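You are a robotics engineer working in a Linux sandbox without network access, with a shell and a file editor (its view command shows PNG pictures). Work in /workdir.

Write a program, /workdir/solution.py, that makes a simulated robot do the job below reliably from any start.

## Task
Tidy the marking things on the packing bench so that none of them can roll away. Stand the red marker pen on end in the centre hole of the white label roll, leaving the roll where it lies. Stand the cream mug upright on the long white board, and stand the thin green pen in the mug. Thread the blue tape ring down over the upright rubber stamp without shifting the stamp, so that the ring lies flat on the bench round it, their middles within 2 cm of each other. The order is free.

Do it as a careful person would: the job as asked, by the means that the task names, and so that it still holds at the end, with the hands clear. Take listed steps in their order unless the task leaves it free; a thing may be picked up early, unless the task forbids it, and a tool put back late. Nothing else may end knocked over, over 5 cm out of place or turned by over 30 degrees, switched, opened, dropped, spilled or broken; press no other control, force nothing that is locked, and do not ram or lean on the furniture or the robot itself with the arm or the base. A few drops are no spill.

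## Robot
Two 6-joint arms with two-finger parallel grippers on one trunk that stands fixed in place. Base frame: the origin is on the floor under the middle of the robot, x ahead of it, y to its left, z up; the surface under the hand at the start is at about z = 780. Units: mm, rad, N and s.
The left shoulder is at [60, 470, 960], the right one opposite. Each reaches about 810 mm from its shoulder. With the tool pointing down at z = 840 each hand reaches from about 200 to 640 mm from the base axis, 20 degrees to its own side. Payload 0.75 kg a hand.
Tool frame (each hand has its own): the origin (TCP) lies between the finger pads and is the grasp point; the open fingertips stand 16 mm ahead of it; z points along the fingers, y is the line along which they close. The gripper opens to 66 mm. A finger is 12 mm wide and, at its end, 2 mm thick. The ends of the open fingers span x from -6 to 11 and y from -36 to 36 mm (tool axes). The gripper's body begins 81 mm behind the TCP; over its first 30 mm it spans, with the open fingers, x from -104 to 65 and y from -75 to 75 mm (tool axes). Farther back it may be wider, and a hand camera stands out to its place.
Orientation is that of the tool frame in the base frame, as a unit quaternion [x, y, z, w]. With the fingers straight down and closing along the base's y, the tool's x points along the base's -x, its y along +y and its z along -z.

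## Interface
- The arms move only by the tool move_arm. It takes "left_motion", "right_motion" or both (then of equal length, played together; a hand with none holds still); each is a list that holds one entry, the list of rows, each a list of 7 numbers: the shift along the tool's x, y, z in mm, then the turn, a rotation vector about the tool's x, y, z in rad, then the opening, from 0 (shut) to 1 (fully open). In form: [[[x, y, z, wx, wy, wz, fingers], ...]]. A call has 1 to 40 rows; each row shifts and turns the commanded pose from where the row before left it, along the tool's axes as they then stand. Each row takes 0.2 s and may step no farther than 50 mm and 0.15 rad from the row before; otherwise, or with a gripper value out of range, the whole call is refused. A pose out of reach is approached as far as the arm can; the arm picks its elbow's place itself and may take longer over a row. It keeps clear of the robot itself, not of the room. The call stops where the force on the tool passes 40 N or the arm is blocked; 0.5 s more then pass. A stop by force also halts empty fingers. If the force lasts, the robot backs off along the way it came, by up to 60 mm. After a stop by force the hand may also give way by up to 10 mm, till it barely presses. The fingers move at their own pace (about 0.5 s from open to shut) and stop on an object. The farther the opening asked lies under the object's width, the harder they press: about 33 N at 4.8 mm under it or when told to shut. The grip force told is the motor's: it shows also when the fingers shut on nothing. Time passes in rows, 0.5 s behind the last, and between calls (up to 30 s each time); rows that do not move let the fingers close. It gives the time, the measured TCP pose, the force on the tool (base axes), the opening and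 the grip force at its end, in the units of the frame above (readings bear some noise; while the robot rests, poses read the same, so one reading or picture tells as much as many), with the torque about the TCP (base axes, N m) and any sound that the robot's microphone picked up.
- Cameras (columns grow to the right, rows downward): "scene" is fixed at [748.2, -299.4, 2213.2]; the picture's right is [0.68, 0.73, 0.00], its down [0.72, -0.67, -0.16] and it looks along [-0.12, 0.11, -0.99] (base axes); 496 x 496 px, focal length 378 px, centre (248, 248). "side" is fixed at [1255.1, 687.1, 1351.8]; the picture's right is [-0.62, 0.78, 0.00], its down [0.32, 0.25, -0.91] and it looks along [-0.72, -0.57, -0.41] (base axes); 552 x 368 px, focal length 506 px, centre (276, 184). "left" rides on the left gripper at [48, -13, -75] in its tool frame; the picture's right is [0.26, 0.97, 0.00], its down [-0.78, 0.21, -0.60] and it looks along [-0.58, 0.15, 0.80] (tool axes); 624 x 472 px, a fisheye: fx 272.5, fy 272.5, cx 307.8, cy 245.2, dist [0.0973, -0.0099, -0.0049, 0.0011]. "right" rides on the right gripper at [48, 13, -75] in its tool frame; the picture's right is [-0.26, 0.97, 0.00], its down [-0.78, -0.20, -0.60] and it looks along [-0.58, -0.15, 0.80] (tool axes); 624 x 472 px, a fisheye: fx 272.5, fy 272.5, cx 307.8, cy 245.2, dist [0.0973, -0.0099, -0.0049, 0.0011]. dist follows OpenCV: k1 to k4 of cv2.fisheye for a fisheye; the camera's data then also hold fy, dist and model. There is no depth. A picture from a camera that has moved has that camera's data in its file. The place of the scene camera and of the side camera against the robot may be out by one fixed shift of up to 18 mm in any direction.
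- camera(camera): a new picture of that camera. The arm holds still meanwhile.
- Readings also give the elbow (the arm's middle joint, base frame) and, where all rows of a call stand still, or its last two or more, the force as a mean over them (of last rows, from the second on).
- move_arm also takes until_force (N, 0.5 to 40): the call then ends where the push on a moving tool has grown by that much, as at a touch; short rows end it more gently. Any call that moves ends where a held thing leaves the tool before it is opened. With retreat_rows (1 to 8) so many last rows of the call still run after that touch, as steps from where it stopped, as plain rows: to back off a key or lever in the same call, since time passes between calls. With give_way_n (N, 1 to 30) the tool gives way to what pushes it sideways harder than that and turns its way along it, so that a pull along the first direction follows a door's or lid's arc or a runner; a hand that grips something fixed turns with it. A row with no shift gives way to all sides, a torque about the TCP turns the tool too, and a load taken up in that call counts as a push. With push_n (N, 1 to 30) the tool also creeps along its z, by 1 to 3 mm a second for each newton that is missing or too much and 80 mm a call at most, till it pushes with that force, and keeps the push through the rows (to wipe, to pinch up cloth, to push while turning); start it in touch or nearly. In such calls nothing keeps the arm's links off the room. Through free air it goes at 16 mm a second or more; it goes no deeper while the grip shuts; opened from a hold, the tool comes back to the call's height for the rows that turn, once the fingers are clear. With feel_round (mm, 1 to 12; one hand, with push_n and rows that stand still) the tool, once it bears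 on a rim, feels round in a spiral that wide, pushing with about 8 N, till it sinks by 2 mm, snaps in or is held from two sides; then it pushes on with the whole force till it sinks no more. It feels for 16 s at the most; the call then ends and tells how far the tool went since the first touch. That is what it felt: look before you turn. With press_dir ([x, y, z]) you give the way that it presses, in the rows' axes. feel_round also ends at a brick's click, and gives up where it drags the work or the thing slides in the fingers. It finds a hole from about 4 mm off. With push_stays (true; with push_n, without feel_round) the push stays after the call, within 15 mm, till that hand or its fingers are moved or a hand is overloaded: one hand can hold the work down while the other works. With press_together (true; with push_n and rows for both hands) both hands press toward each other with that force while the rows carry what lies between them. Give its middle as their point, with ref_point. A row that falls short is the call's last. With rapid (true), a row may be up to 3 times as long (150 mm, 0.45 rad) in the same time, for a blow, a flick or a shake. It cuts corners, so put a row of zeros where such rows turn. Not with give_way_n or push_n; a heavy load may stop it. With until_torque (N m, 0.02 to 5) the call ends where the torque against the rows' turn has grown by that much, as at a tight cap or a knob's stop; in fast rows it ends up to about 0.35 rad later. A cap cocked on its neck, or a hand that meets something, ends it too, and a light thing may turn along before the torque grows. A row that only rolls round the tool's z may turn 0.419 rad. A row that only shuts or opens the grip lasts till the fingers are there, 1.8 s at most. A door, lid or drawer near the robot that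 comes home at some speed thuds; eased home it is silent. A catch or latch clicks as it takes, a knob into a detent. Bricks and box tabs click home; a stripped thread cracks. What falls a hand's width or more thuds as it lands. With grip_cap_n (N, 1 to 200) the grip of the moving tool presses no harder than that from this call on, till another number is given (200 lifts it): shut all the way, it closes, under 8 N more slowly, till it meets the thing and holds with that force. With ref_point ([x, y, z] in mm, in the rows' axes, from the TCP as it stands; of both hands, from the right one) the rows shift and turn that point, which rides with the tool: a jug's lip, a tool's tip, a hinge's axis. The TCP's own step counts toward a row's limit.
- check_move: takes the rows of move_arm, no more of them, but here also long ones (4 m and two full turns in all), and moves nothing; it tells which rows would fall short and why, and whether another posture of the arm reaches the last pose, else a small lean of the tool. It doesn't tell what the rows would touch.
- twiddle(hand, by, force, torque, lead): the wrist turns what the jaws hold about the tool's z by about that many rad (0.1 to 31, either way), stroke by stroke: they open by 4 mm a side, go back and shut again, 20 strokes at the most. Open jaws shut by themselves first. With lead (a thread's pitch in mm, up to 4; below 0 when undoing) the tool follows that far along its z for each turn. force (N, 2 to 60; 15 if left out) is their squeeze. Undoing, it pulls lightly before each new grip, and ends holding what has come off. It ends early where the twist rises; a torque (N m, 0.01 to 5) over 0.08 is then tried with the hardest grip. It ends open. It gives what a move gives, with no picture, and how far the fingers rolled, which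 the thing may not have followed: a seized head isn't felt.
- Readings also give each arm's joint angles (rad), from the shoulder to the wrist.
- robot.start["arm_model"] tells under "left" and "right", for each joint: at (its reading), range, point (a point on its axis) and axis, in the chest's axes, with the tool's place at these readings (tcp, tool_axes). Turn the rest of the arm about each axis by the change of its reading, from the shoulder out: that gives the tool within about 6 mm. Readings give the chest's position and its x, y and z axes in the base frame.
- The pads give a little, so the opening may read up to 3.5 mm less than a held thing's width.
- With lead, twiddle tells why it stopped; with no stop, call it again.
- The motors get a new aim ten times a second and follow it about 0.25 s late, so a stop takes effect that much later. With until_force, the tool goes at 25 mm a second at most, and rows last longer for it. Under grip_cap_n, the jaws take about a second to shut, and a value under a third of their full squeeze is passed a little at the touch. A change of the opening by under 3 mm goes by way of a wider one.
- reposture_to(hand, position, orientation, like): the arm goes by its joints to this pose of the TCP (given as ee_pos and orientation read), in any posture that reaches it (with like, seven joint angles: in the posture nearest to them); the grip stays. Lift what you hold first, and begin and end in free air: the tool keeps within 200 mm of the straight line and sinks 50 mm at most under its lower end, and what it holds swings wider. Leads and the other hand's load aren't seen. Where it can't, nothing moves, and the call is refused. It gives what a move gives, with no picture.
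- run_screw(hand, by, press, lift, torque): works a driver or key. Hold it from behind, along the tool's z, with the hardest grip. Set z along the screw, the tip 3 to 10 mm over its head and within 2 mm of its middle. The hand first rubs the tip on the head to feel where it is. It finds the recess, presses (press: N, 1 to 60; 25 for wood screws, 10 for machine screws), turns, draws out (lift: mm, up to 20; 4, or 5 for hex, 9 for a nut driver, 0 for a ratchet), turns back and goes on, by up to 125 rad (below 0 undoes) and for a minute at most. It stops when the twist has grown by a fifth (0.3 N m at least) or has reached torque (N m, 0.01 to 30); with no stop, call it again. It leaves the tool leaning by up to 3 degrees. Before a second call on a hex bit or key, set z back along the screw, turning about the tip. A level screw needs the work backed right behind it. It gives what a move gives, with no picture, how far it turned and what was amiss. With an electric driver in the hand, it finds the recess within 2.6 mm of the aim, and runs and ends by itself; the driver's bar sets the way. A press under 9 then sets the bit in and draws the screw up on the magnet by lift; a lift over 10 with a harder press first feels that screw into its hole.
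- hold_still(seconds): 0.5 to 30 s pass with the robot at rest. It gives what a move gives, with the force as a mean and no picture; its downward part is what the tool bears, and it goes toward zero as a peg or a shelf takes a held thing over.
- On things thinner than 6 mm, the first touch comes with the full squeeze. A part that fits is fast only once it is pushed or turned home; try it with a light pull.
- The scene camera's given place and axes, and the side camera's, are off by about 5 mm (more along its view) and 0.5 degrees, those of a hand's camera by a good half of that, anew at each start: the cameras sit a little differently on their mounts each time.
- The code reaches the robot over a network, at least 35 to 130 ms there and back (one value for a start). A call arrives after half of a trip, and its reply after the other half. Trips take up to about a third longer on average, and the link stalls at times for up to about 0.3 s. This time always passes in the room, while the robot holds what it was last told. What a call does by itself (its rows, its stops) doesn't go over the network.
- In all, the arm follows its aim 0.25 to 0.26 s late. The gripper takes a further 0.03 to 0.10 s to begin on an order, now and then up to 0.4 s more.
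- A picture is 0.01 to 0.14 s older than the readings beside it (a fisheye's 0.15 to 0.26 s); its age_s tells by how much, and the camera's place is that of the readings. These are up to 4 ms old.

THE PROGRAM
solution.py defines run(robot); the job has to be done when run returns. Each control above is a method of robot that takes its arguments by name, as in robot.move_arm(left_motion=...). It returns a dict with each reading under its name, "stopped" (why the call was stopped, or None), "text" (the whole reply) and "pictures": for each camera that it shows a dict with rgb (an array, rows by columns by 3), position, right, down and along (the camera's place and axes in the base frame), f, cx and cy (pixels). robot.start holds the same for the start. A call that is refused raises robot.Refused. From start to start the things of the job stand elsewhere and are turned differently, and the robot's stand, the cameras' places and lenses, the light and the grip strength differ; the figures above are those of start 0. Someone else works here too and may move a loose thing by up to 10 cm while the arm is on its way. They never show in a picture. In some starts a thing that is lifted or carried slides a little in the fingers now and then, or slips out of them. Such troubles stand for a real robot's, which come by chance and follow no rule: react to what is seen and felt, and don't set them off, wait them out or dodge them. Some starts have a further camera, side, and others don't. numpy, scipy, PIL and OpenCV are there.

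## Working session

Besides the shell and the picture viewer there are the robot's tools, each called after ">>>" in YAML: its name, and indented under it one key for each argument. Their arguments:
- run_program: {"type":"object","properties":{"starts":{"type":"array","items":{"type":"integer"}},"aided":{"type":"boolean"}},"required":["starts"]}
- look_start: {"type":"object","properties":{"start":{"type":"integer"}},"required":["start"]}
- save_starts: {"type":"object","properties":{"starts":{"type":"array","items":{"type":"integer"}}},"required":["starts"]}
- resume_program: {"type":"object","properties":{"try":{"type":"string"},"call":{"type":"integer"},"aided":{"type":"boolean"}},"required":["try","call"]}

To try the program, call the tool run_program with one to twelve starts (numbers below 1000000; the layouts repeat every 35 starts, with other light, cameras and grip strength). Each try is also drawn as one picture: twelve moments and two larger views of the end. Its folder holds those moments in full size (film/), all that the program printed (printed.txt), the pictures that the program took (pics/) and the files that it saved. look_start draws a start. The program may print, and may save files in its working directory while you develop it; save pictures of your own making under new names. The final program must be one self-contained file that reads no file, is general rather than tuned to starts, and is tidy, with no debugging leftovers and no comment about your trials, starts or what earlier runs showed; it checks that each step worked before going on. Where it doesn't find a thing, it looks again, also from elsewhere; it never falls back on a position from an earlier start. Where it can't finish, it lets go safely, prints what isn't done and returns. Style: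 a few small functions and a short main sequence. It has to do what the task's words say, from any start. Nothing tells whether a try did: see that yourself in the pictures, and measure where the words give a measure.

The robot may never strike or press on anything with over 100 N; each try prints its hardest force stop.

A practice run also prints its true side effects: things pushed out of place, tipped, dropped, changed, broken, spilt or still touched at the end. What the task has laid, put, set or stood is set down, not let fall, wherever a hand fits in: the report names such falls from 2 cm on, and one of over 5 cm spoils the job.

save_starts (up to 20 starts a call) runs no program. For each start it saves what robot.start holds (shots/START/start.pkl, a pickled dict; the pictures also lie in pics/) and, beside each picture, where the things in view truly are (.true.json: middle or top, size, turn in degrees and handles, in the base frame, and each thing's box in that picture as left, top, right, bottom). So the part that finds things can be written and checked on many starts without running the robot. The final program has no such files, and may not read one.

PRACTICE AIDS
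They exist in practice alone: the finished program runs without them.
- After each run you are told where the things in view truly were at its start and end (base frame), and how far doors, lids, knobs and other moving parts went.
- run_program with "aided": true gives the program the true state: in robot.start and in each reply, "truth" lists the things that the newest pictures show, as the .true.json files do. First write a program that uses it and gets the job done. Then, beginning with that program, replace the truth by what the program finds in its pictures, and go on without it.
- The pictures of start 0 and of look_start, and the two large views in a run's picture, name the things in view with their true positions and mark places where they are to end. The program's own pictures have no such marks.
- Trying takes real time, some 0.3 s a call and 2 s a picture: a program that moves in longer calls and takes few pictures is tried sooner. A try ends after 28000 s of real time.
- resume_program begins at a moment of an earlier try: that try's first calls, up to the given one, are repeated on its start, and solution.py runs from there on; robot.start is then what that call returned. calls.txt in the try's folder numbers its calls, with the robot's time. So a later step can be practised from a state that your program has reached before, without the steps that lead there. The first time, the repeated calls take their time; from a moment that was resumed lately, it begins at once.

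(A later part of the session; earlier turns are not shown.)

```bash
cd /workdir; cat src/a_geom.py src/b_shapes.py src/c_view.py
```

```text
"""Tidy the packing bench: mug on the board, pen in the mug, tape round the stamp, marker in the roll.

The things are found by fitting their outlines to the pictures. One Kalman filter holds their poses
together with the errors of the arms and cameras, so that every look also calibrates the robot.
Poses are 4 x 4 matrices; lengths are in mm and angles in rad.
"""
import copy
from collections import namedtuple
from contextlib import suppress
from functools import cached_property

import cv2
import numpy as np
from numpy.linalg import inv, norm
from scipy.ndimage import maximum_filter1d, uniform_filter1d
from scipy.spatial.transform import Rotation

BENCH_Z = 780.0
X, Y, Z = np.eye(3)


class Trouble(Exception):
    """A step did not work out."""


# ---------------------------------------------------------------- geometry

def unit(v):
    return v / (norm(v, axis=-1, keepdims=True) + 1e-12)


def dot(a, b):
    return np.sum(a * b, axis=-1)


def ramp(value, zero, one):
    return np.clip((value - zero) / (one - zero), 0, 1)


def frame(position=(0, 0, 0), axes=np.eye(3)):
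    """A pose, or a stack of poses, from positions and rotation matrices."""
    position = np.asarray(position, float)
    pose = np.zeros(np.broadcast_shapes(position.shape[:-1], axes.shape[:-2]) + (4, 4))
    pose[..., :3, :3], pose[..., :3, 3], pose[..., 3, 3] = axes, position, 1
    return pose


def turn(axis, angle):
    vectors = np.asarray(angle, float)[..., None] * axis
    return frame(axes=Rotation.from_rotvec(vectors.reshape(-1, 3)).as_matrix().reshape(vectors.shape + (3,)))


def twist(step):
    return frame(step[..., :3], Rotation.from_rotvec(step[..., 3:6]).as_matrix())


def step_between(a, b):
    """The shift and rotation vector that lead from pose a to pose b, in the axes of a."""
    change = inv(a) @ b
    return np.r_[change[:3, 3], Rotation.from_matrix(change[:3, :3]).as_rotvec()]


def apart(a, b):
    """How far two poses are apart, counting a turn by the way that it makes at 50 mm."""
    return norm(step_between(a, b) * [1, 1, 1, 50, 50, 50])


def apply(pose, points):
    return np.atleast_2d(points) @ np.swapaxes(pose[..., :3, :3], -1, -2) + pose[..., None, :3, 3]


def raised(pose, height):
    return frame(np.multiply.outer(height, Z)) @ pose


def around(count):
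    return np.arange(count) * 2 * np.pi / count


def circle(radius, z, count):
    return np.c_[radius * np.cos(around(count)), radius * np.sin(around(count)), np.full(count, z)]


def grid(*values):
    return np.stack(np.meshgrid(*values, indexing="ij"), -1).reshape(-1, len(values)).astype(float)


# ---------------------------------------------------------------- the arm's build

UPPER_ARM, FOREARM, WRIST_TO_TCP, ELBOW_OFFSET = 305.85, 300.0, 199.8, 0.1958
# The joints' working ranges, which leave out a straight elbow and a straight wrist.
JOINT_LOW = np.array([-1.6, -1.2, 0.5, -3.0, 0.17, -3.0])
JOINT_HIGH = np.array([1.6, 1.2, 2.8, 3.0, 2.15, 3.0])
FULL_REACH = (UPPER_ARM + FOREARM) * np.cos((JOINT_LOW[2] - ELBOW_OFFSET) / 2)
FULL_OPENING = 66.0
FINGERS_DOWN = turn(Y, np.pi)
# Cross-sections of a finger from tip to root: z, then the span in x and in y (counted from its pad).
FINGER = np.array([[15, -1.5, 7.5, 0.5, 2.5], [-43, -23, 22.5, 5.7, 23], [-53, -27, 29, 7.5, 27],
                   [-61, -24, 20, 8.5, 27], [-81, -24, 20, 8.5, 27]], float)


def forward(shoulder, q):
    """The tool's pose at the joint angles q, and how far each joint lifts the TCP per rad."""
    base, upper, fore, roll, pitch, spin = turn(np.array([Z, Y, Y, Z, Y, Z]), q + [0, ELBOW_OFFSET, q[1], 0, 0, 0])
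    elbow = shoulder + (base @ upper)[:3, 2] * UPPER_ARM
    wrist = frame(elbow) @ base @ fore @ frame(Z * FOREARM) @ roll
    tool = wrist @ pitch @ spin @ frame(Z * WRIST_TO_TCP)
    axes = [Z, base[:3, 1], base[:3, 1], wrist[:3, 2], wrist[:3, 1], tool[:3, 2]]
    pivots = [shoulder, shoulder, elbow] + 3 * [wrist[:3, 3]]
    return tool, np.cross(axes, tool[:3, 3] - pivots)[:, 2]


def inverse(shoulder, pose):
    """The joint angles, elbow up, for a pose or a stack of poses; out of reach the arm is stretched towards it."""
    wrist = pose[..., :3, 3] - pose[..., :3, 2] * WRIST_TO_TCP - shoulder
    span = np.clip(norm(wrist, axis=-1), 50, FULL_REACH)
    swing, slope = np.arctan2(wrist[..., 1], wrist[..., 0]), np.arccos(unit(wrist)[..., 2])
    upper = slope - np.arccos((UPPER_ARM ** 2 + span ** 2 - FOREARM ** 2) / (2 * UPPER_ARM * span)) - ELBOW_OFFSET
    fore = slope + np.arccos((FOREARM ** 2 + span ** 2 - UPPER_ARM ** 2) / (2 * FOREARM * span))
    rest = turn(Y, -np.nan_to_num(fore)) @ turn(Z, -swing) @ pose
    return np.stack([swing, upper, fore - upper, np.arctan2(rest[..., 1, 2], rest[..., 0, 2]),
                     np.arccos(np.clip(rest[..., 2, 2], -1, 1)), np.arctan2(rest[..., 2, 1], -rest[..., 2, 0])], -1)


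def finger_corners(sections, width, side):
    return np.array([[(x, side * (y + width / 2), z) for x in (x0, x1) for y in (y0, y1)]
                     for z, x0, x1, y0, y1 in sections])


# ---------------------------------------------------------------- the things' shapes

# Colour weights that give a higher value inside an edge than outside it, and whether that holds only against the bench.
LIGHT, RED, BLUE, GREY = np.array([[1, -0.2, 0, 1], [0.8, -0.8, 0, 1], [0, -1, 1, 1], [1.0, -0.5, -0.8, 1]])
OLIVE, BROWN, DARK = np.array([[0.9, 0.6, -1.5, 1], [0.8, 0, -0.8, 0], [-0.5, -0.5, 0, 0]])
FINGER_LINES = [((-2.5, 0.1, 11.5), (-12, 2.7, -14), (-1, -1, 0)), ((7.6, 3.5, 12), (13.5, 12.5, -14), (1, 1, 0)),
                ((0, 0, 14.4), (6, 0, 14.6), (0, -1, 0))]


def edge(points, tangents, outward, colour):
    """Rows of edge points: position, tangent, outward direction and colour weights."""
    return np.hstack([*np.broadcast_arrays(points, tangents, outward), np.tile(colour, (len(points), 1))])


def ring(radius, z, colour, count=48):
    spokes = circle(1, 0, count)
    return edge(circle(radius, z, count), np.cross(Z, spokes), spokes, colour)


def rim(eye, radius, z, up, colour, count=48, rounding=0.0):
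    """The part of a cylinder's upper (up = 1) or lower (up = -1) edge that lies on its outline."""
    rows = ring(radius, z, colour, count)
    on_outline = (dot(rows[:, 6:9], eye - rows[:, :3]) > 0) != (up * (eye[2] - z) > 0)
    rows[:, 8] = up
    normals = unit(np.cross(rows[:, 3:6], eye - rows[:, :3]))
    rows[:, :3] += rounding * (normals * np.sign(dot(normals, rows[:, 6:9]))[:, None] - rows[:, 6:9])
    return rows[on_outline]


def band(eye, radius, z, up, colour):
    """The visible part of a change of colour round a rod."""
    rows = ring(radius, z, colour, 20)
    facing = dot(rows[:, 6:9], unit(eye - rows[:, :3])) > 0.3
    rows[:, 6:9] = up * Z
    return rows[facing]


def mouth(eye, radius, z):
    """The inner edge of an open cylinder; from low down only its near side stands out."""
    rows = ring(radius, z, DARK, 24)
    return rows[(eye[2] > 2 * z) | (eye[2] > z + 20) & (dot(rows[:, 6:9], eye - rows[:, :3]) > 0)]


def flanks(eye, line, radius, colour):
    """Both sides of a round bar that follows a line of points."""
    tangents = unit(np.gradient(line, axis=0))
    to_eye = eye - line - tangents * dot(eye - line, tangents)[:, None]
    lean = np.minimum(radius / (norm(to_eye, axis=1, keepdims=True) + 1e-9), 1)
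    sides = [unit(to_eye) * lean + side * np.cross(tangents, unit(to_eye)) * np.sqrt(1 - lean ** 2) for side in (1, -1)]
    return np.vstack([edge(line + radius * out, tangents, out, colour)[lean[:, 0] < 0.8] for out in sides])


def shaft(eye, radius, low, high, colour):
    return flanks(eye, np.linspace(low * Z, high * Z, 2 + int(high - low) // 5), radius, colour)


def spike(eye, radii, low, high):
    """Both sides of a thin metal tip, which show only from close by."""
    rows = flanks(eye, np.linspace(low * Z, high * Z, 8), np.linspace(*radii, 8)[:, None], GREY)
    rows[:, 3:6] += rows[:, 6:9] * np.diff(radii) / (high - low)
    return rows[norm(eye - rows[:, :3], axis=1) < 105]


def dome(eye, radius, z, colour):
    """The outline of the upper part of a ball."""
    towards, lean = unit(eye - z * Z), radius / norm(eye - z * Z)
    across = unit(np.cross(towards, Z + 1e-3 * X))
    spokes = circle(1, 0, 32) @ [across, np.cross(towards, across), towards]
    normals = spokes * np.sqrt(max(1 - lean ** 2, 0)) + towards * lean
    return edge(z * Z + radius * normals, np.cross(towards, spokes), normals, colour)[normals[:, 2] > -0.3]


def block(eye, half_x, half_y, low, high, colour):
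    """The level edges of a box that lie on its outline."""
    rows = []
    for out, depth, length in ((X, half_x, half_y), (-X, half_x, half_y), (Y, half_y, half_x), (-Y, half_y, half_x)):
        tangent, (z, up) = np.cross(Z, out), (low, -Z) if out @ eye > depth else (high, Z)
        line = np.linspace(-0.85, 0.85, int(2 * length ** 0.5))[:, None] * length * tangent
        rows.append(edge(out * depth + z * Z + line, tangent, out + up, colour))
    return np.vstack(rows)


def drum(eye, radius, low, high, colour):
    return np.vstack([rim(eye, radius, low, -1, colour), rim(eye, radius, high, 1, colour),
                      shaft(eye, radius, low + 4, high - 4, colour)])


def finger_edges(width):
    """The straight edges that outline both fingers near their tips."""
    rows = []
    for start, end, out in FINGER_LINES:
        for side in ([1, 1, 1], [1, -1, 1]):
            line = (np.linspace(start, end, 10) + Y * width / 2) * side
            rows.append(edge(line, unit(line[1] - line[0]), np.multiply(out, side), DARK))
    return np.vstack(rows)


def tube(inner, outer, low, high):
    """A solid round the z axis, as the function that gives the signed distance of points from it."""
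    def distance(p):
        radius = np.hypot(p[..., 0], p[..., 1])
        across = np.maximum(radius - outer, inner - radius) if inner else radius - outer
        return beyond(across, np.maximum(low - p[..., 2], p[..., 2] - high))
    return distance


def box(low, high):
    return lambda p: beyond(*(np.maximum(low[i] - p[..., i], p[..., i] - high[i]) for i in range(3)))


def handle(p):
    """The signed distance of points from the mug's handle."""
    from_loop = 31 * (np.hypot((p[..., 0] - 39) / 33, (p[..., 2] - 54) / 29) - 1)
    return beyond(np.hypot(from_loop, p[..., 1]) - 5.5, 39 - p[..., 0])


def beyond(*gaps):
    return np.sqrt(sum(np.maximum(gap, 0) ** 2 for gap in gaps)) + np.minimum(np.maximum.reduce(gaps), 0)


def halo(radius, low, high):
    """Points just outside the outline of a standing cylinder that is seen from its +x side."""
    points = circle(radius, high, 12)
    points[points[:, 0] > 1, 2] = low
    return points


# outline: eye position -> edge rows. solids: for clearance and for what hides what.
Shape = namedtuple("Shape", "outline solids")
HANDLE = np.array([[39 + 33 * np.cos(a), 0, 54 + 29 * np.sin(a)] for a in np.linspace(-1.2, 1.2, 13)])
SHAPES = {
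    "tape": Shape(
        lambda eye: [drum(eye, 56, 0, 25, BLUE), ring(41.1, 25, BROWN), ring(37.8, 25, DARK, 24)], [tube(38, 56, 0, 25)]),
    "roll": Shape(
        lambda eye: [drum(eye, 43.1, 0, 42.3, LIGHT), ring(14.4, 42.3, BROWN, 24), ring(12.2, 42.3, DARK, 24)],
        [tube(12.4, 43, 0, 42)]),
    "stamp": Shape(
        lambda eye: [dome(eye, 16, 61.3, LIGHT), block(eye, 30.9, 15.2, 4.3, 16, LIGHT)],
        [box((-31, -16, 0), (31, 16, 18)), tube(0, 10, 18, 48), lambda p: norm(p - 61.3 * Z, axis=-1) - 16]),
    "marker": Shape(
        lambda eye: [shaft(eye, 8.6, -55, 17, LIGHT), shaft(eye, 8.9, 26, 60, RED), shaft(eye, 8.5, -66, -60, RED),
                     rim(eye, 8.2, -67.5, -1, RED, 20), rim(eye, 6, 67.5, 1, RED, 10),
                     band(eye, 8.6, -58.7, 1, RED), band(eye, 8.6, 19.7, -1, DARK)],
        [tube(0, 9, -67.5, 67.5)]),
    "mug": Shape(
        lambda eye: [rim(eye, 39, 0, -1, LIGHT, rounding=4), rim(eye, 39, 95, 1, LIGHT, rounding=1.8),
                     shaft(eye, 39, 8, 90, LIGHT), mouth(eye, 35.3, 95), flanks(eye, HANDLE, 5.5, LIGHT)],
        [tube(35, 39, 0, 95), tube(0, 39, 0, 7), handle]),
    "board": Shape(lambda eye: [block(eye, 70.8, 185.3, 0, 15.5, LIGHT)], [box((-71, -186, 0), (71, 186, 16))]),
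    "pen": Shape(
        lambda eye: [shaft(eye, 4.9, -57, 17, OLIVE), rim(eye, 1.6, -70.3, -1, GREY, 8), band(eye, 4.8, 20, -1, DARK),
                     shaft(eye, 4.5, 23, 52, GREY), spike(eye, (3.0, 0.8), 56, 71)],
        [tube(0, 5.5, -71, 53), tube(0, 2, 53, 72)]),
}

# How a thing shows to the search: first as usual, then as it may after a mishap. rest: how it lies on the bench.
# colours: (colour, points on the thing). border: points that show the ground round it, with x towards the eye.
# turns: in how many headings it is sought. berth: this far from its first coloured point there is mostly ground.
Guise = namedtuple("Guise", "rest colours border turns berth ground toppled", defaults=["bench", False])
MUG_INSIDE = np.r_[circle(22, 94, 4), circle(28, 10, 8)]
GUISES = {
    "tape": [Guise(frame(), [("blue", circle(49, 25, 16))], halo(66, 0, 25), 24, 45)],
    "roll": [Guise(frame(), [("pale", circle(31, 42, 12)), ("shade", [[0, 0, 42]])], halo(53, 0, 42), 1, 75)],
    "stamp": [Guise(frame(), [("wood", [[0, 0, 62], [0, 0, 35]]), ("wood", grid([-23, 0, 23], [-7, 7], [15]))],
                    np.r_[halo(42, 0, 62), grid([0], [-36, 36], [62])], 12, 55)],
    "marker": [Guise(frame(8.8 * Z) @ turn(Y, np.pi / 2),
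                     [("red", grid([0], [0], [45, 32, 58])), ("pale", grid([0], [0], [-48, -35, -20, -5, 10]))],
                     np.r_[grid([0], [-17, 17], [-55, -25, 5, 35, 60]), grid([0], [0], [-82, 82])], 72, 30)],
    "mug": [Guise(frame(), [("cream", np.r_[circle(36, 94, 12), HANDLE[3:12]]), ("thing", MUG_INSIDE)], halo(50, 0, 95), 6, 100),
            Guise(frame(), [("cream", circle(36, 94, 12)), ("tinted", np.r_[MUG_INSIDE, HANDLE[3:12]])],
                  halo(50, 0, 95), 12, 100, "bench_or_white"),
            *(Guise(frame(39 * Z) @ turn(X, side * np.pi / 2) @ turn(Z, -side * 0.48) @ frame(-47 * Z),
                    [("cream", np.r_[[47 * Z], circle(34, 6, 8), circle(34, 90, 8), HANDLE[2:11]])],
                    np.r_[grid([0], [-50, 50], [10, 35, 60, 85]), grid([0], [-28, 28], [-22, 117])], 36, 80, toppled=True)
              for side in (1, -1))],
    "board": [Guise(frame(), [("pale", grid([0, -55, 55], [0, -170, -85, 85, 170], [16]))],
                    np.r_[grid([-92, 92], np.linspace(-170, 170, 7), [8]), grid([-50, 0, 50], [-208, 208], [8])], 48, 170)],
    "pen": [Guise(frame(5 * Z) @ turn(Y, np.pi / 2),
                  [("black", grid([0], [0], [38, 27, 49])), ("olive", grid([0], [0], [-55, -44, -33, -22, -2, 7, 16]))],
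                  np.r_[grid([0], [-14, 14], [-55, -30, -5, 20, 45]), grid([0], [0], [-84, 84])], 72, 18, ground)
            for ground in ("bench", "bench_or_white")],
}


def distance_to(name, pose, points):
    local = apply(inv(pose), points)
    return np.minimum.reduce([solid(local) for solid in SHAPES[name].solids])


def hull(name):
    """Points that span a thing."""
    return np.vstack(SHAPES[name].outline(np.array([-300, 0, -300])) + SHAPES[name].outline(np.array([300, 0, 300])))[:, :3]


# ---------------------------------------------------------------- seeing

Fit = namedtuple("Fit", "pose information pull quality good surprise")
SCATTER = np.random.default_rng(0).normal(0, 1.4, (2500, 6))


def sample(image, pixels):
    """The image's values at pixel positions in an array of any shape; zero outside the image."""
    flat = pixels.reshape(-1, 2).astype(np.float32)
    rows = np.resize(flat, (len(flat) // 1024 + 1, 1024, 2))
    values = cv2.remap(image, rows, None, cv2.INTER_LINEAR).reshape((-1,) + image.shape[2:])
    return values[:len(flat)].reshape(pixels.shape[:-1] + image.shape[2:])


def camera_pose(picture):
    axes = np.transpose([picture["right"], picture["down"], picture["along"]])
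    return frame(picture["position"], Rotation.from_matrix(axes).as_matrix())


def colour_maps(rgb):
    """How well each pixel fits each colour, judged against the green of the bench around it."""
    r, g, b = np.moveaxis(cv2.GaussianBlur(rgb, (0, 0), 0.5), 2, 0)
    top = np.maximum.reduce([r, g, b]) + 20
    teal = ((g + b) / 2 - r) / top
    green = ((teal > 0.15) & (b < g + 5) & (b > 0.55 * g)).astype(np.float32) + 1e-4
    usual_teal, usual_g, usual_b = (cv2.blur(v * green, (41, 41)) / cv2.blur(green, (41, 41)) for v in (teal, g, b))
    light = np.average(g, weights=green)
    blue, red = ramp((b - g) / top, 0.06, 0.18), ramp((r - g) / top, 0.25, 0.4)
    bench = ramp(teal / np.maximum(usual_teal, 0.15), 0.4, 0.75) * (1 - blue)
    warm = ramp((r - g) / top, 0.05, 0.11) * ramp((r - b) / top, 0.18, 0.28)
    plain = (1 - bench) * (1 - blue) * (1 - red)
    dull = ramp(teal / np.maximum(usual_teal, 0.15), 0.85, 0.55) * ramp(b / (usual_b + 1), 1.2, 0.95) * (1 - warm)
    yellow = (g - b) / (g + 20)
    white = plain * ramp(r / light, 0.65, 0.9) * ramp(yellow - np.average(yellow, weights=green), -0.08, -0.13)
    maps = dict(bench=bench, bench_or_white=np.maximum(bench, 0.9 * white), thing=plain, tinted=plain - white,
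                blue=blue, red=red, wood=warm * (1 - red),
                pale=plain * (1 - warm) * ramp(r / light, 0.65, 0.9), cream=plain * ramp(r / light, 0.5, 0.8),
                shade=(1 - bench) * ramp(b / light, 0.9, 0.65), olive=dull * ramp((g - r) / top, 0.03, 0.15),
                black=dull * ramp(g / (usual_g + 1), 0.9, 0.55))
    return {name: value.astype(np.float32) for name, value in maps.items()}


class View:
    """One picture, with the camera's pose as it was read and the part that the fingers leave free."""

    def __init__(self, camera, picture):
        self.camera, self.picture = camera, picture
        self.rgb = picture["rgb"].astype(np.float32)
        self.read_pose = camera_pose(picture)
        self.free = np.ones(self.rgb.shape[:2], np.float32)

    @cached_property
    def colours(self):
        return colour_maps(self.rgb)

    def project(self, points):
        """The pixels of points given in the camera's frame."""
        picture, radius = self.picture, np.hypot(points[..., 0], points[..., 1]) + 1e-9
        angle = np.minimum(np.arctan2(radius, points[..., 2]), 1.5)
        if picture.get("model") == "fisheye":
            spread = angle * np.polyval([*picture["dist"][::-1], 1], angle ** 2)
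        else:
            spread = np.tan(angle)
        focal = [picture["f"], picture.get("fy", picture["f"])]
        return points[..., :2] * (spread / radius)[..., None] * focal + [picture["cx"] - 0.5, picture["cy"] - 0.5]

    def hide_fingers(self, tool, width):
        """Mask the fingers, given the tool's pose in the camera's frame, and the fisheye's dark corners."""
        rows, columns = np.indices(self.free.shape)
        lens_edge = self.project(np.array([np.tan(1.08), 0, 1]))[0] - self.picture["cx"]
        self.free[np.hypot(columns - self.picture["cx"], rows - self.picture["cy"]) > lens_edge] = 0
        sections = np.vstack([np.linspace(a, b, 5) for a, b in zip(FINGER, FINGER[1:])])
        for side in (1, -1):
            pixels = self.project(apply(tool, finger_corners(sections, width, side))).astype(np.int32)
            for pair in zip(pixels, pixels[1:]):
                cv2.fillConvexPoly(self.free, cv2.convexHull(np.vstack(pair)), 0)
        self.free = cv2.erode(self.free, np.ones((9, 9)))

    def agreement(self, colour, points, hidden=0.6):
        pixels = self.project(points)
        free = sample(self.free, pixels)
        return np.mean(free * sample(self.colours[colour], pixels) + (1 - free) * hidden, axis=-1)

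    def likeness(self, name, guise, poses):
        """How well the colours fit the thing at each of these poses in the camera's frame, from 0 to 1."""
        eyes = inv(poses)[..., :3, 3]
        facing = poses if name == "board" else poses @ turn(Z, np.arctan2(eyes[..., 1], eyes[..., 0]))
        inside = [self.agreement(colour, apply(poses, points)) for colour, points in guise.colours]
        border = self.agreement(guise.ground, apply(facing, guise.border))
        return np.prod(0.1 + 0.9 * np.array(inside), axis=0) * border ** (4 if name == "pen" else 1.5)

    def search(self, name, guise, camera):
        """The few poses on the bench at which the colours fit the thing best."""
        rest, to_camera = guise.rest, inv(camera)
        colour, points = guise.colours[0]
        key, pitch = apply(rest, points)[0], 3 + guise.berth ** 2 / 2000
        spots = grid(np.arange(170, 1000, pitch), np.arange(-700, 750, pitch), [BENCH_Z + key[2]])
        spots = spots[(unit(camera[:3, 3] - spots)[:, 2] > 0.3) & (norm(spots[:, :2], axis=1) < 1000)]
        spots = spots[self.agreement(colour, apply(to_camera, spots)[:, None], hidden=0) > 0.5]
        surroundings = spots[:, None] + circle(guise.berth, -key[2] / 2, 12)
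        spots = spots[self.agreement(guise.ground, apply(to_camera, surroundings)) > 0.35]
        if not len(spots):
            return []
        poses = np.array([frame(spots) @ heading @ frame(-key) for heading in turn(Z, around(guise.turns))])
        poses = np.vstack([row[self.agreement(colour, apply(to_camera @ row @ rest, points)) > 0.55] for row in poses])
        scores = np.r_[self.likeness(name, guise, to_camera @ poses @ rest)] if len(poses) else np.zeros(1)
        found = []
        while len(found) < 12 and scores.max() > 0.02:
            best = poses[scores.argmax()]
            scores[norm(poses[..., :3, 3] - best[:3, 3], axis=-1) < 15 + guise.berth / 4] = 0
            nearby = np.vstack(frame(grid(*2 * [pitch * np.arange(-2, 3) / 2], [0]))[:, None] @ best @ turn(Z, around(72)) @ rest)
            rows = np.vstack(SHAPES[name].outline((inv(best @ rest) @ camera)[:3, 3]))
            fits = self.likeness(name, guise, to_camera @ nearby) * (0.1 + self.clarity(to_camera @ nearby, rows)) ** 2
            found.append((fits.max(), nearby[fits.argmax()]))
        return [pose for score, pose in sorted(found, key=lambda entry: -entry[0])[:3] if score > 0.02]

    def contrast(self, inner, outer, rows, on_bench):
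        """The strength of the rows' edges between pairs of pixels; against other grounds than the bench any change counts."""
        change = sample(self.rgb, inner) - sample(self.rgb, outer)
        strength = np.where(on_bench | (rows[..., 12] == 0), dot(change, rows[..., 9:12]), 0.7 * norm(change, axis=-1))
        return strength * (sample(self.free, inner) * sample(self.free, outer) > 0.99)

    def clarity(self, poses, rows):
        """How much of an outline shows roughly at each of these poses."""
        margin = rows[:, 6:9] * (2 + 0.003 * norm(poses[0, :3, 3]))
        inner, outer = (self.project(apply(poses, rows[:, :3] + side * margin)) for side in (-1, 1))
        return ramp(self.contrast(inner, outer, rows, sample(self.colours["bench"], outer) > 0.5), 5, 40).mean(axis=1)

    def match(self, pose, rows, reach):
        """Seek each edge point along its normal.

        Gives the offsets in pixels, their slopes by a twist and by the bloom of bright things into dark ones,
        which points were found, and which should have been.
        """
        points = rows[:, :3]
        pixels = self.project(apply(pose, points))
        slopes = np.stack([self.project(apply(pose, points + 0.01 * axis)) - pixels for axis in (X, Y, Z)], -1) * 100
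        normals = unit(dot(slopes, rows[:, None, 3:6]))[:, ::-1] * [1, -1]
        normals *= np.sign(dot(normals, dot(slopes, rows[:, None, 6:9])))[:, None]
        steps = np.arange(-reach - 1.5, reach + 1.6, 0.5)
        line = pixels[:, None] + normals[:, None] * steps[:, None]
        on_bench = sample(self.colours["bench"], line[:, -1]) > 0.5
        drops = self.contrast(line[:, :-4], line[:, 4:], rows[:, None], on_bench[:, None])
        before, here, after = drops[:, :-2], drops[:, 1:-1], drops[:, 2:]
        peaks = np.where((here >= before) & (here > after), here, 0)
        best = np.arange(len(rows)), np.argmax(peaks * np.exp(-0.5 * (steps[3:-3] / reach) ** 2), axis=1)
        fine = (after - before)[best] / (2 * np.abs(2 * here - before - after)[best] + 1e-6)
        pull, plain = np.einsum("ij,ijk->ik", normals, slopes), on_bench | (rows[:, 12] == 0)
        glare = np.clip((sample(self.rgb, line[:, 0]) - sample(self.rgb, line[:, -1])).mean(axis=1) / 70, -3, 3)
        bloom = np.where(plain, np.round(rows[:, 9:12].sum(axis=1)), glare)
        return (steps[3:-3][best[1]] + 0.5 * np.clip(fine, -1, 1), np.c_[pull, np.cross(points, pull), bloom],
                peaks[best] > 12, plain)

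    def fit(self, outline, expected, covariance, start):
        """Fit an outline to the picture's edges, drawn towards the expected pose by its covariance."""
        pose, prior, bloom = start, inv(covariance), 0.0
        scale = self.picture["f"] / norm(pose[:3, 3])
        for reach in np.maximum(min(9 * scale, 16) * np.array([1, 1, 0.7, 0.45, 0.3, 0, 0]), 2.5):
            rows, share = outline(pose)
            if share < 0.2:
                return Fit(pose, None, None, 0.0, False, np.inf)
            offsets, slopes, found, plain = self.match(pose, rows, reach)
            misses = offsets - bloom * slopes[:, 6]
            weights = found * min(scale, 1) * (5 / reach) ** 2 / (1 + (3 * misses / reach) ** 2) ** 2
            information = slopes.T @ (weights[:, None] * slopes) + np.diag([0] * 6 + [8.0])
            pull = slopes.T @ (weights * offsets) + np.r_[prior @ step_between(pose, expected), 0]
            step = np.linalg.solve(information + np.pad(prior, (0, 1)), pull)
            pose, bloom = pose @ twist(step), step[6]
        information = information[:6, :6] - np.outer(information[6, :6], information[6, :6]) / information[6, 6]
        hits = found & (np.abs(offsets - slopes @ step) < 0.9 + 0.25 * norm(slopes[:, :3], axis=1))
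        change = step_between(expected, pose)
        quality = np.average(hits, weights=1.0 + (hits | plain))
        return Fit(pose, information, prior @ change, quality, quality > 0.72 - 0.15 * share, np.sqrt(change @ prior @ change))

    def best_fit(self, outline, expected, covariance):
        """Fit from the expected pose and, unless that is convincing, from the most promising poses round it."""
        fits = [self.fit(outline, expected, covariance, expected)]
        if fits[0].information is not None and fits[0].quality < 0.92:
            starts = expected @ twist(SCATTER @ np.linalg.cholesky(covariance).T)
            promise = self.clarity(starts, outline(expected)[0])
            fits += [self.fit(outline, expected, covariance, start) for start in starts[np.argsort(-promise)[:3]]]
        return max(fits, key=lambda fit: fit.quality - 0.015 * fit.surprise)
```

```bash
cd /workdir; cat src/d_map.py src/e_arm.py src/f_plan.py
```

```text
# ---------------------------------------------------------------- knowing where everything is

# Expected errors of an arm: camera mount, joint zeros, sag, joint play, shoulder place, and a rest that drifts as it moves.
MOUNT, ZEROS, SAG, PLAY, STAND, DRIFT = (slice(*span) for span in ((0, 6), (6, 12), (12, 18), (18, 24), (24, 27), (27, 33)))
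ARM_ERRORS = np.r_[[2.5] * 3, [0.005] * 3, 0.02, 0.015, 0.02, 0.05, 0.04, 0.04, [3e-5] * 6,
                   0.003, 0.001, 0.002, 0.006, 0.003, 0.006, [1.5] * 3, [0.9] * 3, [0.005] * 3]
SCENE_ERRORS = np.r_[12, 12, 15, [0.01] * 3]
ANYWHERE = (30, 30, 0.3, 0.003, 0.003, 0.15)
ASKEW = (15, 15, 6, 0.22, 0.22, 0.15)
LET_GO = (2, 2, 2, 0.04, 0.04, 0.04)
AT_GOAL = (7, 7, 2, 0.05, 0.05, 0.15)
NEAR_GOAL = (7, 7, 7, 0.15, 0.15, 0.15)
# How far a thing in the fingers may shift, tilt, slide and swing.
GRIPPED, FIRM, SLID, SWUNG = (1.5, 0.04, 2, 0.03), (0.3, 0.015, 1, 0.02), (1.5, 0.05, 13, 0.05), (1, 0.06, 2, 0.25)
SURPRISE = 5.5


class Map:
    """A Kalman filter over the things' poses and the errors of the arms and the cameras."""

    def __init__(self, arms):
        errors = {"scene": SCENE_ERRORS, **{hand: ARM_ERRORS for hand in arms}, **{name: np.ones(6) for name in SHAPES}}
        ends = np.cumsum([len(block) for block in errors.values()])
        self.index = {name: np.arange(end - len(errors[name]), end) for name, end in zip(errors, ends)}
        self.state = np.zeros(ends[-1])
        self.covariance = np.diag(np.concatenate(list(errors.values())) ** 2)
        self.arms, self.anchors, self.holder, self.merits, self.disturbed = arms, {}, {}, {}, set()
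        self.last_pose = {hand: arm.pose for hand, arm in arms.items()}

    def correction(self, hand, q, state=None):
        """The true tool pose in the frame of the tool as it is read at the joint angles q."""
        arm, errors = self.arms[hand], (self.state if state is None else state)[self.index[hand]]
        read, lifts = forward(arm.shoulder, q)
        true, _ = forward(arm.shoulder + errors[STAND], q + errors[ZEROS] + errors[SAG] * lifts + errors[PLAY] * arm.play)
        return inv(read) @ true @ twist(errors[DRIFT])

    def tool(self, hand, state=None):
        return self.arms[hand].pose @ self.correction(hand, self.arms[hand].q, state)

    def camera(self, view, state=None):
        mount = twist((self.state if state is None else state)[self.index[view.camera][MOUNT]])
        if view.camera not in self.arms:
            return view.read_pose @ mount
        return self.tool(view.camera, state) @ self.arms[view.camera].mount @ mount

    def pose(self, name, state=None):
        pose = self.anchors[name] @ twist((self.state if state is None else state)[self.index[name]])
        return self.tool(self.holder[name], state) @ pose if name in self.holder else pose

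    def up(self, name):
        """The way that a thing's usual upper side faces."""
        return self.pose(name)[:3, :3] @ GUISES[name][0].rest[2, :3]

    def resting(self, *but):
        """The poses of the known things that no hand holds."""
        return {name: self.pose(name) for name in self.anchors if name not in self.holder and name not in but}

    def room(self, name, poses):
        """How far a thing at these poses is from the others."""
        return clearance(apply(poses, hull(name)), self.resting(name), FURNITURE[1:])

    def loosen(self, index, keep, covariance):
        """Keep only a share of what is known of some states."""
        self.state[index] *= keep
        self.covariance[index] *= keep
        self.covariance[:, index] *= keep
        self.covariance[np.ix_(index, index)] += (1 - keep ** 2) * covariance

    def drift(self, hand):
        """Forget the arm's unexplained errors by as much as it has moved since its last picture."""
        way = norm(step_between(self.last_pose[hand], self.arms[hand].pose) * [1, 1, 1, 200, 200, 200])
        self.loosen(self.index[hand][DRIFT], np.exp(-way / 400), np.diag(ARM_ERRORS[DRIFT] ** 2))
        self.last_pose[hand] = self.arms[hand].pose

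    def assume(self, name, pose, errors):
        """Start afresh with a thing at rest at this pose, with errors along and about the base's axes."""
        self.holder.pop(name, None)
        self.anchors[name], axes = pose, np.kron(np.eye(2), pose[:3, :3])
        self.loosen(self.index[name], 0, axes.T @ np.diag(np.square(errors)) @ axes)

    def play(self, name, shift, tilt, slide, swing):
        """The covariance of a held thing that shifts and tilts, slides along its axis and swings between the fingertips."""
        tips = inv(self.pose(name)) @ self.tool(self.holder[name]) @ frame([3, 0, 10])
        axes = np.vstack([tilt * np.eye(3), swing * tips[:3, 1]])
        ways = np.vstack([np.diag([shift, shift, slide, 0, 0, 0]), np.c_[np.cross(tips[:3, 3], axes), axes]])
        return ways.T @ ways

    def hold(self, name, hand):
        self.anchors[name], self.holder[name] = inv(self.tool(hand)) @ self.pose(name), hand
        self.disturbed.add(name)
        self.loosen(self.index[name], 0, self.play(name, *GRIPPED))

    def lay(self, name, pose):
        """Take a thing to lie about here on the bench; a disturbed one may lie on another or lean on it."""
        heights = np.arange(0, 48, 4) * (name in self.disturbed)
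        gaps = self.room(name, raised(pose, heights))
        self.assume(name, raised(pose, heights[np.argmax(gaps > -1)]), ASKEW if gaps[0] < 20 and heights.any() else ANYWHERE)

    def drop(self, name):
        """Take a thing that has left the hand to lie somewhere below."""
        rest = GUISES[name][0].rest
        pose = self.pose(name) @ inv(rest)
        self.lay(name, frame([*pose[:2, 3], BENCH_Z]) @ turn(Z, np.arctan2(pose[1, 0], pose[0, 0])) @ rest)

    def forget(self, name):
        self.anchors.pop(name, None)
        self.holder.pop(name, None)

    def expect(self, view, name, state):
        """A thing's pose in the camera's frame (with no name, the tool's), its slopes by the state, and its covariance."""
        def seen(state):
            return inv(self.camera(view, state)) @ (self.pose(name, state) if name else self.tool(view.camera, state))
        pose, slopes = seen(state), np.zeros((6, len(state)))
        for i in np.r_[self.index[view.camera], self.index.get(name, slice(0))]:
            slopes[:, i] = step_between(pose, seen(state + 1e-7 * (np.arange(len(state)) == i))) * 1e7
        model_error = np.r_[[0.2 + 0.0015 * norm(pose[:3, 3])] * 3, [0.008] * 3]
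        return pose, slopes, slopes @ self.covariance @ slopes.T + np.diag(model_error ** 2)

    def update(self, view, name, fit):
        state = self.state
        for _ in range(2):
            pose, slopes, covariance = self.expect(view, name, state)
            gain = self.covariance @ slopes.T @ inv(np.eye(6) + fit.information @ covariance)
            miss = step_between(fit.pose, pose) + slopes @ (self.state - state)
            state = self.state + gain @ (fit.pull - fit.information @ miss)
        self.covariance -= gain @ fit.information @ slopes @ self.covariance
        self.state, self.covariance = state, (self.covariance + self.covariance.T) / 2

    def outline(self, view, name):
        """A function that gives, for a pose, the thing's edge rows that nothing hides, and their share of all."""
        things = {other: inv(self.camera(view)) @ self.pose(other) for other in self.anchors if other != "board"}

        def visible_edges(pose):
            rows = np.vstack(SHAPES[name].outline(inv(pose)[:3, 3]))
            points = apply(pose, rows[:, :3])
            visible = sample(view.free, view.project(points)) > 0.99
            for other, place in {**things, name: pose}.items():
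                near = visible & (norm(np.cross(unit(points), place[:3, 3]), axis=1) < 120)
                depths = np.clip(norm(place[:3, 3]) + np.arange(-105, 80, 3), 0, norm(points[near], axis=1)[:, None] - 3)
                gaps = distance_to(other, place, unit(points[near])[:, None] * depths[..., None]).min(axis=1)
                visible[near] = gaps > (-1 if other == name else 1)
            return rows[visible], visible.mean()
        return visible_edges

    def fit(self, view, name, play=0):
        expected, _, covariance = self.expect(view, name, self.state)
        return view.best_fit(self.outline(view, name), expected, covariance + play)

    def guises(self, name):
        return GUISES[name] if name in self.disturbed else GUISES[name][:1]

    def merit(self, view, name, fit):
        return fit.quality * max(view.likeness(name, guise, fit.pose) for guise in self.guises(name))

    def track(self, view, name, rival=None):
        """Confirm a thing near where it is expected, unless a rival fit is clearly better, and learn from it."""
        fit = self.fit(view, name)
        beaten = rival and rival.quality > fit.quality and self.merit(view, name, rival) > 1.1 * self.merit(view, name, fit)
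        confirmed = fit.good and fit.surprise < SURPRISE and not beaten
        if confirmed:
            self.update(view, name, fit)
        return confirmed

    def sightings(self, view, name):
        """Fits of a thing anywhere on the bench, each with a copy of the map that has it there.

        A toppled thing is sought only from high above, where its two ends can be told apart.
        """
        for guise in (guise for guise in self.guises(name) if view.camera == "scene" or not guise.toppled):
            for pose in view.search(name, guise, self.camera(view)):
                trial = copy.copy(self)
                trial.state, trial.covariance, trial.anchors = self.state.copy(), self.covariance.copy(), dict(self.anchors)
                trial.lay(name, pose)
                fit = trial.fit(view, name)
                has_room = name in self.disturbed or self.room(name, self.camera(view) @ fit.pose) > -3
                if fit.good and has_room and self.merit(view, name, fit) > 0.18 and (fit.quality > 0.85 or not guise.toppled):
                    yield fit, trial

    def find(self, view, name):
        """Seek a thing anywhere on the bench; start afresh with it if it shows elsewhere about as clearly as before."""
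        fit, trial = max(self.sightings(view, name), key=lambda found: self.merit(view, name, found[0]), default=(None, None))
        if name in self.anchors and self.track(view, name, fit):
            return True
        if not fit or name in self.anchors and self.merit(view, name, fit) < 0.8 * self.merits[name]:
            return False
        self.state, self.covariance, self.anchors = trial.state, trial.covariance, trial.anchors
        self.merits[name] = self.merit(view, name, fit)
        self.update(view, name, fit)
        return True

    def observe(self, view, name, sought):
        """Whether a thing shows in the picture; a held one may have slid or swung since the last."""
        if name not in self.holder:
            return self.find(view, name) if sought else name in self.anchors and self.track(view, name)
        if view.camera != self.holder[name]:
            return False
        plays = [self.play(name, *way) for way in (FIRM, SLID, SWUNG)]
        qualities = [self.fit(view, name, plays[0]).quality + 0.12]
        qualities += [self.fit(view, name, play).quality for play in plays[1:] if qualities[0] < 0.97]
        self.covariance[np.ix_(self.index[name], self.index[name])] += plays[np.argmax(qualities)]
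        return self.track(view, name)

    def calibrate_mount(self, view, width):
        """Learn from the fingers' outline where the hand's camera really sits."""
        expected, _, covariance = self.expect(view, None, self.state)
        fit = view.fit(lambda pose: (finger_edges(width), 1.0), expected, covariance, expected)
        if fit.good:
            self.update(view, None, fit)


# ---------------------------------------------------------------- moving an arm

# Friction keeps a joint this far behind its command, and farther by the second value per mm of its lever.
FRICTION, LEVER_FRICTION = np.array([[1.5, 7.5, 3, 1, 1.5, 1], [0, 0.025, 0.012, 0, 0, 0]]) * 1e-3
ROW_SHIFT, ROW_TURN, MOST_ROWS = 45.0, 0.14, 40
# With the elbow bent less than this, friction alone can read as a force that stops a move.
STRETCHED = 1.0


def arched(shoulder, path):
    """The path of joint angles, raised so that a stretched arm draws in by first lifting, then lowering, shoulder and elbow.

    Their friction then cancels in the force reading; turning against each other, they would trip the force stop.
    """
    path, far = path.copy(), np.flatnonzero(maximum_filter1d(path[:, 2] < STRETCHED, 3))
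    if len(far) > 2 and path[far[-1], 1] < path[far[0], 1] and path[far[-1], 2] > path[far[0], 2]:
        knots = far[0], (far[0] + far[-1]) // 2, far[-1]
        corners = np.transpose([path[far[0]], path[far].min(axis=0) - [0, 0.005, 0.015, 0, 0, 0], path[far[-1]]])
        for i in range(far[0] + 1, far[-1]):
            tool = forward(shoulder, path[i])[0]
            path[i, 1:3] = np.minimum(path[i], [np.interp(i, knots, joint) for joint in corners])[1:3]
            wrist = forward(shoulder, path[i])[0] @ frame(-WRIST_TO_TCP * Z)
            path[i] = inverse(shoulder, frame(wrist[:3, 3], tool[:3, :3]) @ frame(WRIST_TO_TCP * Z))
    return np.unwrap(path, axis=0)


class Arm:
    """One arm: its readings, and moves along joint paths with the joints' friction made up for."""

    def __init__(self, robot, hand):
        model, chest = robot.start["arm_model"][hand], np.array(robot.start["chest position"])
        tool = frame(chest + model["tcp"], Rotation.from_matrix(np.transpose(model["tool_axes"])).as_matrix())
        self.robot, self.hand, self.shoulder = robot, hand, chest + model["point"][1]
        self.mount = inv(tool) @ camera_pose(robot.start["pictures"][hand])
        self.pose, self.width, self.opening = tool, robot.start[hand + "_grip_width"], FULL_OPENING
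        self.q = self.command = inverse(self.shoulder, tool)
        self.play, self.push, self.offset = np.zeros((3, 6))

    def note(self, pose):
        """Take in a new reading of the tool's pose."""
        q = inverse(self.shoulder, pose)
        self.pose, self.q, self.play = pose, q, np.clip(self.play + (q - self.q) / 0.01, -1, 1)

    def rows(self, commands):
        poses = [forward(self.shoulder, q)[0] for q in commands]
        return np.array([step_between(a, b) for a, b in zip(poses, poses[1:])])

    def send(self, rows):
        """Play rows of steps at the present opening; returns why they were stopped, if they were."""
        rows = np.c_[rows, np.full(len(rows), self.opening / FULL_OPENING)].tolist()
        for first in range(0, len(rows), MOST_ROWS):
            reply = self.robot.move_arm(**{self.hand + "_motion": [rows[first:first + MOST_ROWS]]})
            self.note(frame(reply[self.hand + "_ee_pos"], Rotation.from_quat(reply[self.hand + "_orientation"]).as_matrix()))
            self.width = reply[self.hand + "_grip_width"]
            if reply["stopped"] or "out of reach" in reply["text"]:
                self.command, self.offset, self.push = self.q, np.zeros(6), np.zeros(6)
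                return reply["stopped"] or "came to the end of its reach"
        return None

    def lead(self, q, change):
        """How far the command has to be ahead of joints that are changing in this way."""
        self.push = np.clip(self.push + change / 0.002, -1, 1)
        return self.push * (FRICTION + LEVER_FRICTION * np.abs(forward(self.shoulder, q)[1]))

    def drive(self, path, pace):
        """Pass through these joint angles, easing in and out; returns why the arm was stopped, if it was."""
        path = np.clip(arched(self.shoulder, np.vstack([self.q, path]))[1:], JOINT_LOW, JOINT_HIGH)
        commands = [self.command]
        for before, q in zip([self.q, *path], path):
            lead = self.lead(q, q - before)
            commands += [before + lead + self.offset, q + lead + self.offset]
        sizes = norm(self.rows(commands).reshape(-1, 2, 3), axis=2) / [ROW_SHIFT, ROW_TURN]
        way = np.r_[0, np.cumsum(sizes.max(axis=1))] / pace
        count = int(way[-1]) + 3
        speeds = np.minimum(np.minimum(np.arange(count), np.arange(count)[::-1]) * 0.45 + 0.3, 1)
        marks = np.r_[0, np.cumsum(speeds) / speeds.sum(), 1] * way[-1]
        self.command = commands[-1]
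        stopped = self.send(self.rows(np.transpose([np.interp(marks, way, joint) for joint in np.transpose(commands)])))
        if not stopped:
            self.offset = np.clip(self.command - lead - self.q, -0.06, 0.06)
        return stopped

    def follow(self, path, pace):
        """Drive along a path to its end, going on after stops that the stretched arm's friction explains."""
        for _ in range(6):
            stopped = self.drive(path, pace)
            if not stopped:
                return
            if "force" not in stopped or self.q[2] > STRETCHED:
                break
            path = path[norm(np.subtract(path, self.q), axis=1).argmin():]
        raise Trouble(f"the {self.hand} arm {stopped}")

    def grip(self, opening):
        self.opening = opening
        if self.send(np.zeros((2, 6))):
            self.send(np.zeros((2, 6)))


# ---------------------------------------------------------------- choosing grips and ways

# tools: the tool's possible poses in the thing's frame. Then the openings to approach, to hold and to let go,
# and the least and the most width that is read while the thing is held.
# sway: the cost of rolling the forearm with it, which tilts it on the way.
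Grips = namedtuple("Grips", "tools costs approach hold release widths sway", defaults=[0])
# poses: the thing's possible poses in the target's frame. stages: heights above them at which to look and correct.
# leeway: how nearly the place has to be met. narrow: whether the thing has to stay in sight on its way down.
# slack: the tilt from which the thing rights itself as it is let go.
# glide: how far it goes outwards for each mm down, which spares a stretched arm from drawing in under load.
Goal = namedtuple("Goal", "target poses costs stages leeway narrow slack glide", defaults=[False, 0, 0])
Plan = namedtuple("Plan", "cost hand goal grip spot")
FURNITURE = [box((-300, -2000, 0), (2000, 2000, BENCH_Z)), box((-300, -600, 0), (178, 600, 833)),
             box((-300, -45, 0), (100, 45, 2000))]
BODY = np.r_[grid(np.linspace(-104, 65, 9), np.linspace(-75, 75, 7), [-81, -111]), grid([-45, 45], [-45, 45], [-160, -220])]
# The point in the tool's frame that its camera sees best.
SIGHT = np.array([6, 0, 192])
# A plan that costs more than this is a last resort.
AWKWARD = 8
TIPS = np.radians([0, 5, 10, 15])


def finger_points(width):
    heights = np.arange(15, -81, -8)
    sections = np.transpose([np.interp(heights, FINGER[::-1, 0], column) for column in FINGER[::-1].T])
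    corners = np.vstack([finger_corners(sections, width, side) for side in (1, -1)])
    return np.linspace(corners[:, :2], corners[:, 2:], 4).reshape(-1, 3)


def clearance(points, things, furniture=FURNITURE):
    """The least distance of each set of points from the things and the furniture."""
    gaps = [solid(points) for solid in furniture] + [distance_to(name, pose, points) for name, pose in things.items()]
    return np.min(gaps, axis=(0, -1))


def crowding(tools, width, things):
    """The cost of the hand's nearness to anything at these tool poses; the fingers may touch the bench."""
    fingers = clearance(apply(tools, finger_points(width)), things, FURNITURE[1:])
    body = clearance(apply(tools, BODY), things)
    return 3 * ramp(fingers, 15, 0) ** 2 + 3 * ramp(body, 30, 0) ** 2 + np.where((fingers < 2) | (body < 6), np.inf, 0)


def strain(arm, tools, heights):
    """The cost of the joints' nearness to their limits at these tool poses and at some heights above them."""
    q = np.array([inverse(arm.shoulder, raised(tools, height)) for height in (0, *heights)])
    room = np.minimum(q - JOINT_LOW, JOINT_HIGH - q).min(axis=0) / [1, 0.25, 0.9, 1, 1, 1]
    unfit = (room.min(axis=-1) < 0.12) | (np.ptp(q, axis=0).max(axis=-1) > 1.2)
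    return ramp(room, 0.7, 0) ** 2 @ [1, 1, 4, 1, 1, 1] + np.where(unfit, np.inf, 0)


def leaning(side, degrees):
    """Tool axes that close along y; with a positive lean the camera is on the upper side."""
    return turn(Z, side * np.pi) @ FINGERS_DOWN @ turn(Y, np.radians(degrees))


def rim_grips():
    """Grips on the mug's wall, away from its handle; leaning fingers hold the curved wall only by their very ends."""
    bearing, side, lean = grid(np.arange(60, 301, 20), [0, 1], np.arange(0, -61, -5)).T
    heights = np.interp(-lean, [0, 30, 60], [87, 89, 98])
    tools = turn(Z, np.radians(bearing - 90)) @ raised(frame(36 * Y), heights) @ leaning(side, lean)
    costs = (lean / 45) ** 2 + 17 * ramp(-lean, 30, 60) ** 2 + ((bearing - 180) / 240) ** 2
    return Grips(tools, costs, 36, 0, 28, (2.5, 11), 2)


def inside_grips():
    """Grips that spread the fingers inside the tape ring."""
    heading, lean = grid(around(8), np.arange(-20, 21, 5)).T
    tools = turn(Z, heading) @ frame(25 * Z) @ leaning(0, lean) @ frame([-3, 0, 4])
    return Grips(tools, (lean / 15) ** 2, 30, FULL_OPENING, 46, (40, 63.5))


def rod_grips(radius, depth, spots):
    """Grips across a lying rod, with the fingertips this deep below its axis; each spot along it has its cost."""
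    spot, side, lean, roll = np.r_[grid(list(spots), [0, 1], np.arange(-50, 36, 5), [0]),
                                   grid(list(spots), [0, 1], np.arange(-45, 31, 15), [-0.3, 0.3])].T
    tips = frame(np.c_[spot, 0 * spot, 4.5 * np.abs(np.sin(np.radians(lean))) - depth])
    tools = turn(Y, -np.pi / 2) @ turn(X, roll) @ tips @ leaning(side, lean) @ frame([-3, 0, -15])
    costs = ((np.abs(lean) - 30) / 25) ** 2 + 0.5 * (lean < 0) + [spots[place] for place in spot]
    costs += AWKWARD * ((lean < -35) | (roll != 0))
    return Grips(tools, costs, 2 * radius + 24, 0, 2 * radius + 22, (2 * radius - 6, 2 * radius + 4))


def on_board():
    x, y, heading = grid([-30, -20, -10, 0, 10, 20, 30], np.linspace(-136, 136, 17), around(24)).T
    margin = np.minimum(71 - np.abs(x), 186 - np.abs(y))
    poses = frame(np.c_[x, y, 0 * x + 16]) @ turn(Z, heading)
    return Goal("board", poses, 3 * ramp(margin, 75, 40) ** 3, (37,), leeway=8, slack=0.3, glide=0.6)


def in_mug():
    heading, slant, end = grid(around(36), np.radians(np.arange(-20, 21, 5)), [0, np.pi]).T
    poses = frame(50 * Z) @ turn(Z, heading) @ turn(Y, slant) @ frame(np.outer(71 - 43 / np.cos(slant), Z)) @ turn(Y, end)
    return Goal("mug", poses, (slant / 0.44) ** 2, (120, 105, 45), leeway=5, narrow=True)


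def centred(target, height, stages):
    return Goal(target, frame(height * Z) @ turn(Z, around(72)), np.zeros(72), stages, leeway=1, narrow=True)


def landing(name, grip):
    """How a thing meets the bench: tilted, if it has swung so far in the fingers that the hand would get there first."""
    poses = turn(Y, sorted(np.arange(-6, 7) / 10, key=abs)) @ GUISES[name][0].rest
    lowest = apply(poses, hull(name))[..., 2].min(axis=1)
    poses = raised(poses, lowest[0] - lowest)
    return poses[np.argmax(apply(poses @ grip, BODY)[..., 2].min(axis=1) > 12)]


def on_bench(name, rest, things):
    """Free places to lay a thing down in this way, best where both arms reach."""
    x, y, heading = grid(np.arange(240, 441, 25), np.arange(-360, 361, 30), around(12)).T
    poses = frame(np.c_[x, y, 0 * x + BENCH_Z]) @ turn(Z, heading) @ rest
    room = clearance(apply(poses, hull(name)[::3]), things, FURNITURE[1:])
    costs = np.abs(y) / 50 + x / 200 + 3 * ramp(room, 50, 15) ** 2
    return thinned(Goal(None, poses, costs, (40 if name == "mug" else 120, 25), leeway=4), room > 15)


def thinned(goal, kept):
    return goal._replace(poses=goal.poses[kept], costs=goal.costs[kept])


def tipped(grip, angle):
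    """The pose of a mug that is tipped on the edge of its base towards the hand, which then need not reach so far."""
    away = unit(np.cross(grip[:3, 1], Z))
    return frame(-35 * away) @ turn(np.cross(away, Z), angle) @ frame(35 * away)


def choose(arm, pose, grips, goal, things):
    """The best pair of a grip on the thing at this pose and a spot for it; with no pose it is held already."""
    tools, costs, target = grips.tools, grips.costs, things.get(goal.target, frame())
    if pose is not None:
        costs = costs + strain(arm, pose @ tools, (50, 100))
        fit = np.isfinite(costs)
        tools, costs = tools[fit], costs[fit] + crowding(pose @ tools[fit], grips.approach, things)
    best = Plan(np.inf, arm.hand, goal, None, None)
    options = [(cost + 12 * tip, grip, tip) for cost, grip in zip(costs, tools) for tip in TIPS[TIPS <= goal.slack]]
    for cost, grip, tip in sorted(options, key=lambda option: option[0]):
        if cost + goal.costs.min() >= best.cost:
            break
        places = target @ goal.poses @ (tipped(grip, tip) @ grip)
        ways = inverse(arm.shoulder, places) - (arm.q if pose is None else inverse(arm.shoulder, pose @ grip))
        totals = cost + goal.costs + 0.15 * norm(ways, axis=1) + grips.sway * ways[:, 3] ** 2
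        open_spots = np.flatnonzero(totals < best.cost)
        totals[open_spots] += strain(arm, places[open_spots], [goal.stages[0] - 15])
        for j in np.argsort(totals)[:80]:
            if totals[j] >= best.cost:
                break
            total = totals[j] + crowding(places[j], grips.release, things)
            if total < best.cost:
                best = Plan(total, arm.hand, goal, grip, goal.poses[j] @ tipped(grip, tip))
    return best


def viewpoint(arm, point, best_lean, load, things):
    """The best tool pose from which the hand's camera sees a point, near the present posture, and its cost."""
    heading, lean = grid(around(24), np.arange(-60, 41, 10)).T
    tools = frame(point) @ turn(Z, heading) @ leaning(0, lean) @ frame(-SIGHT)
    costs = strain(arm, tools, ()) + 0.3 * norm(inverse(arm.shoulder, tools) - arm.q, axis=1)
    costs += 9 * ramp(clearance(apply(tools, load), things), 40, 10)
    costs += 0 if best_lean is None else ((lean - best_lean) / 25) ** 2
    return costs.min(), tools[costs.argmin()]
```

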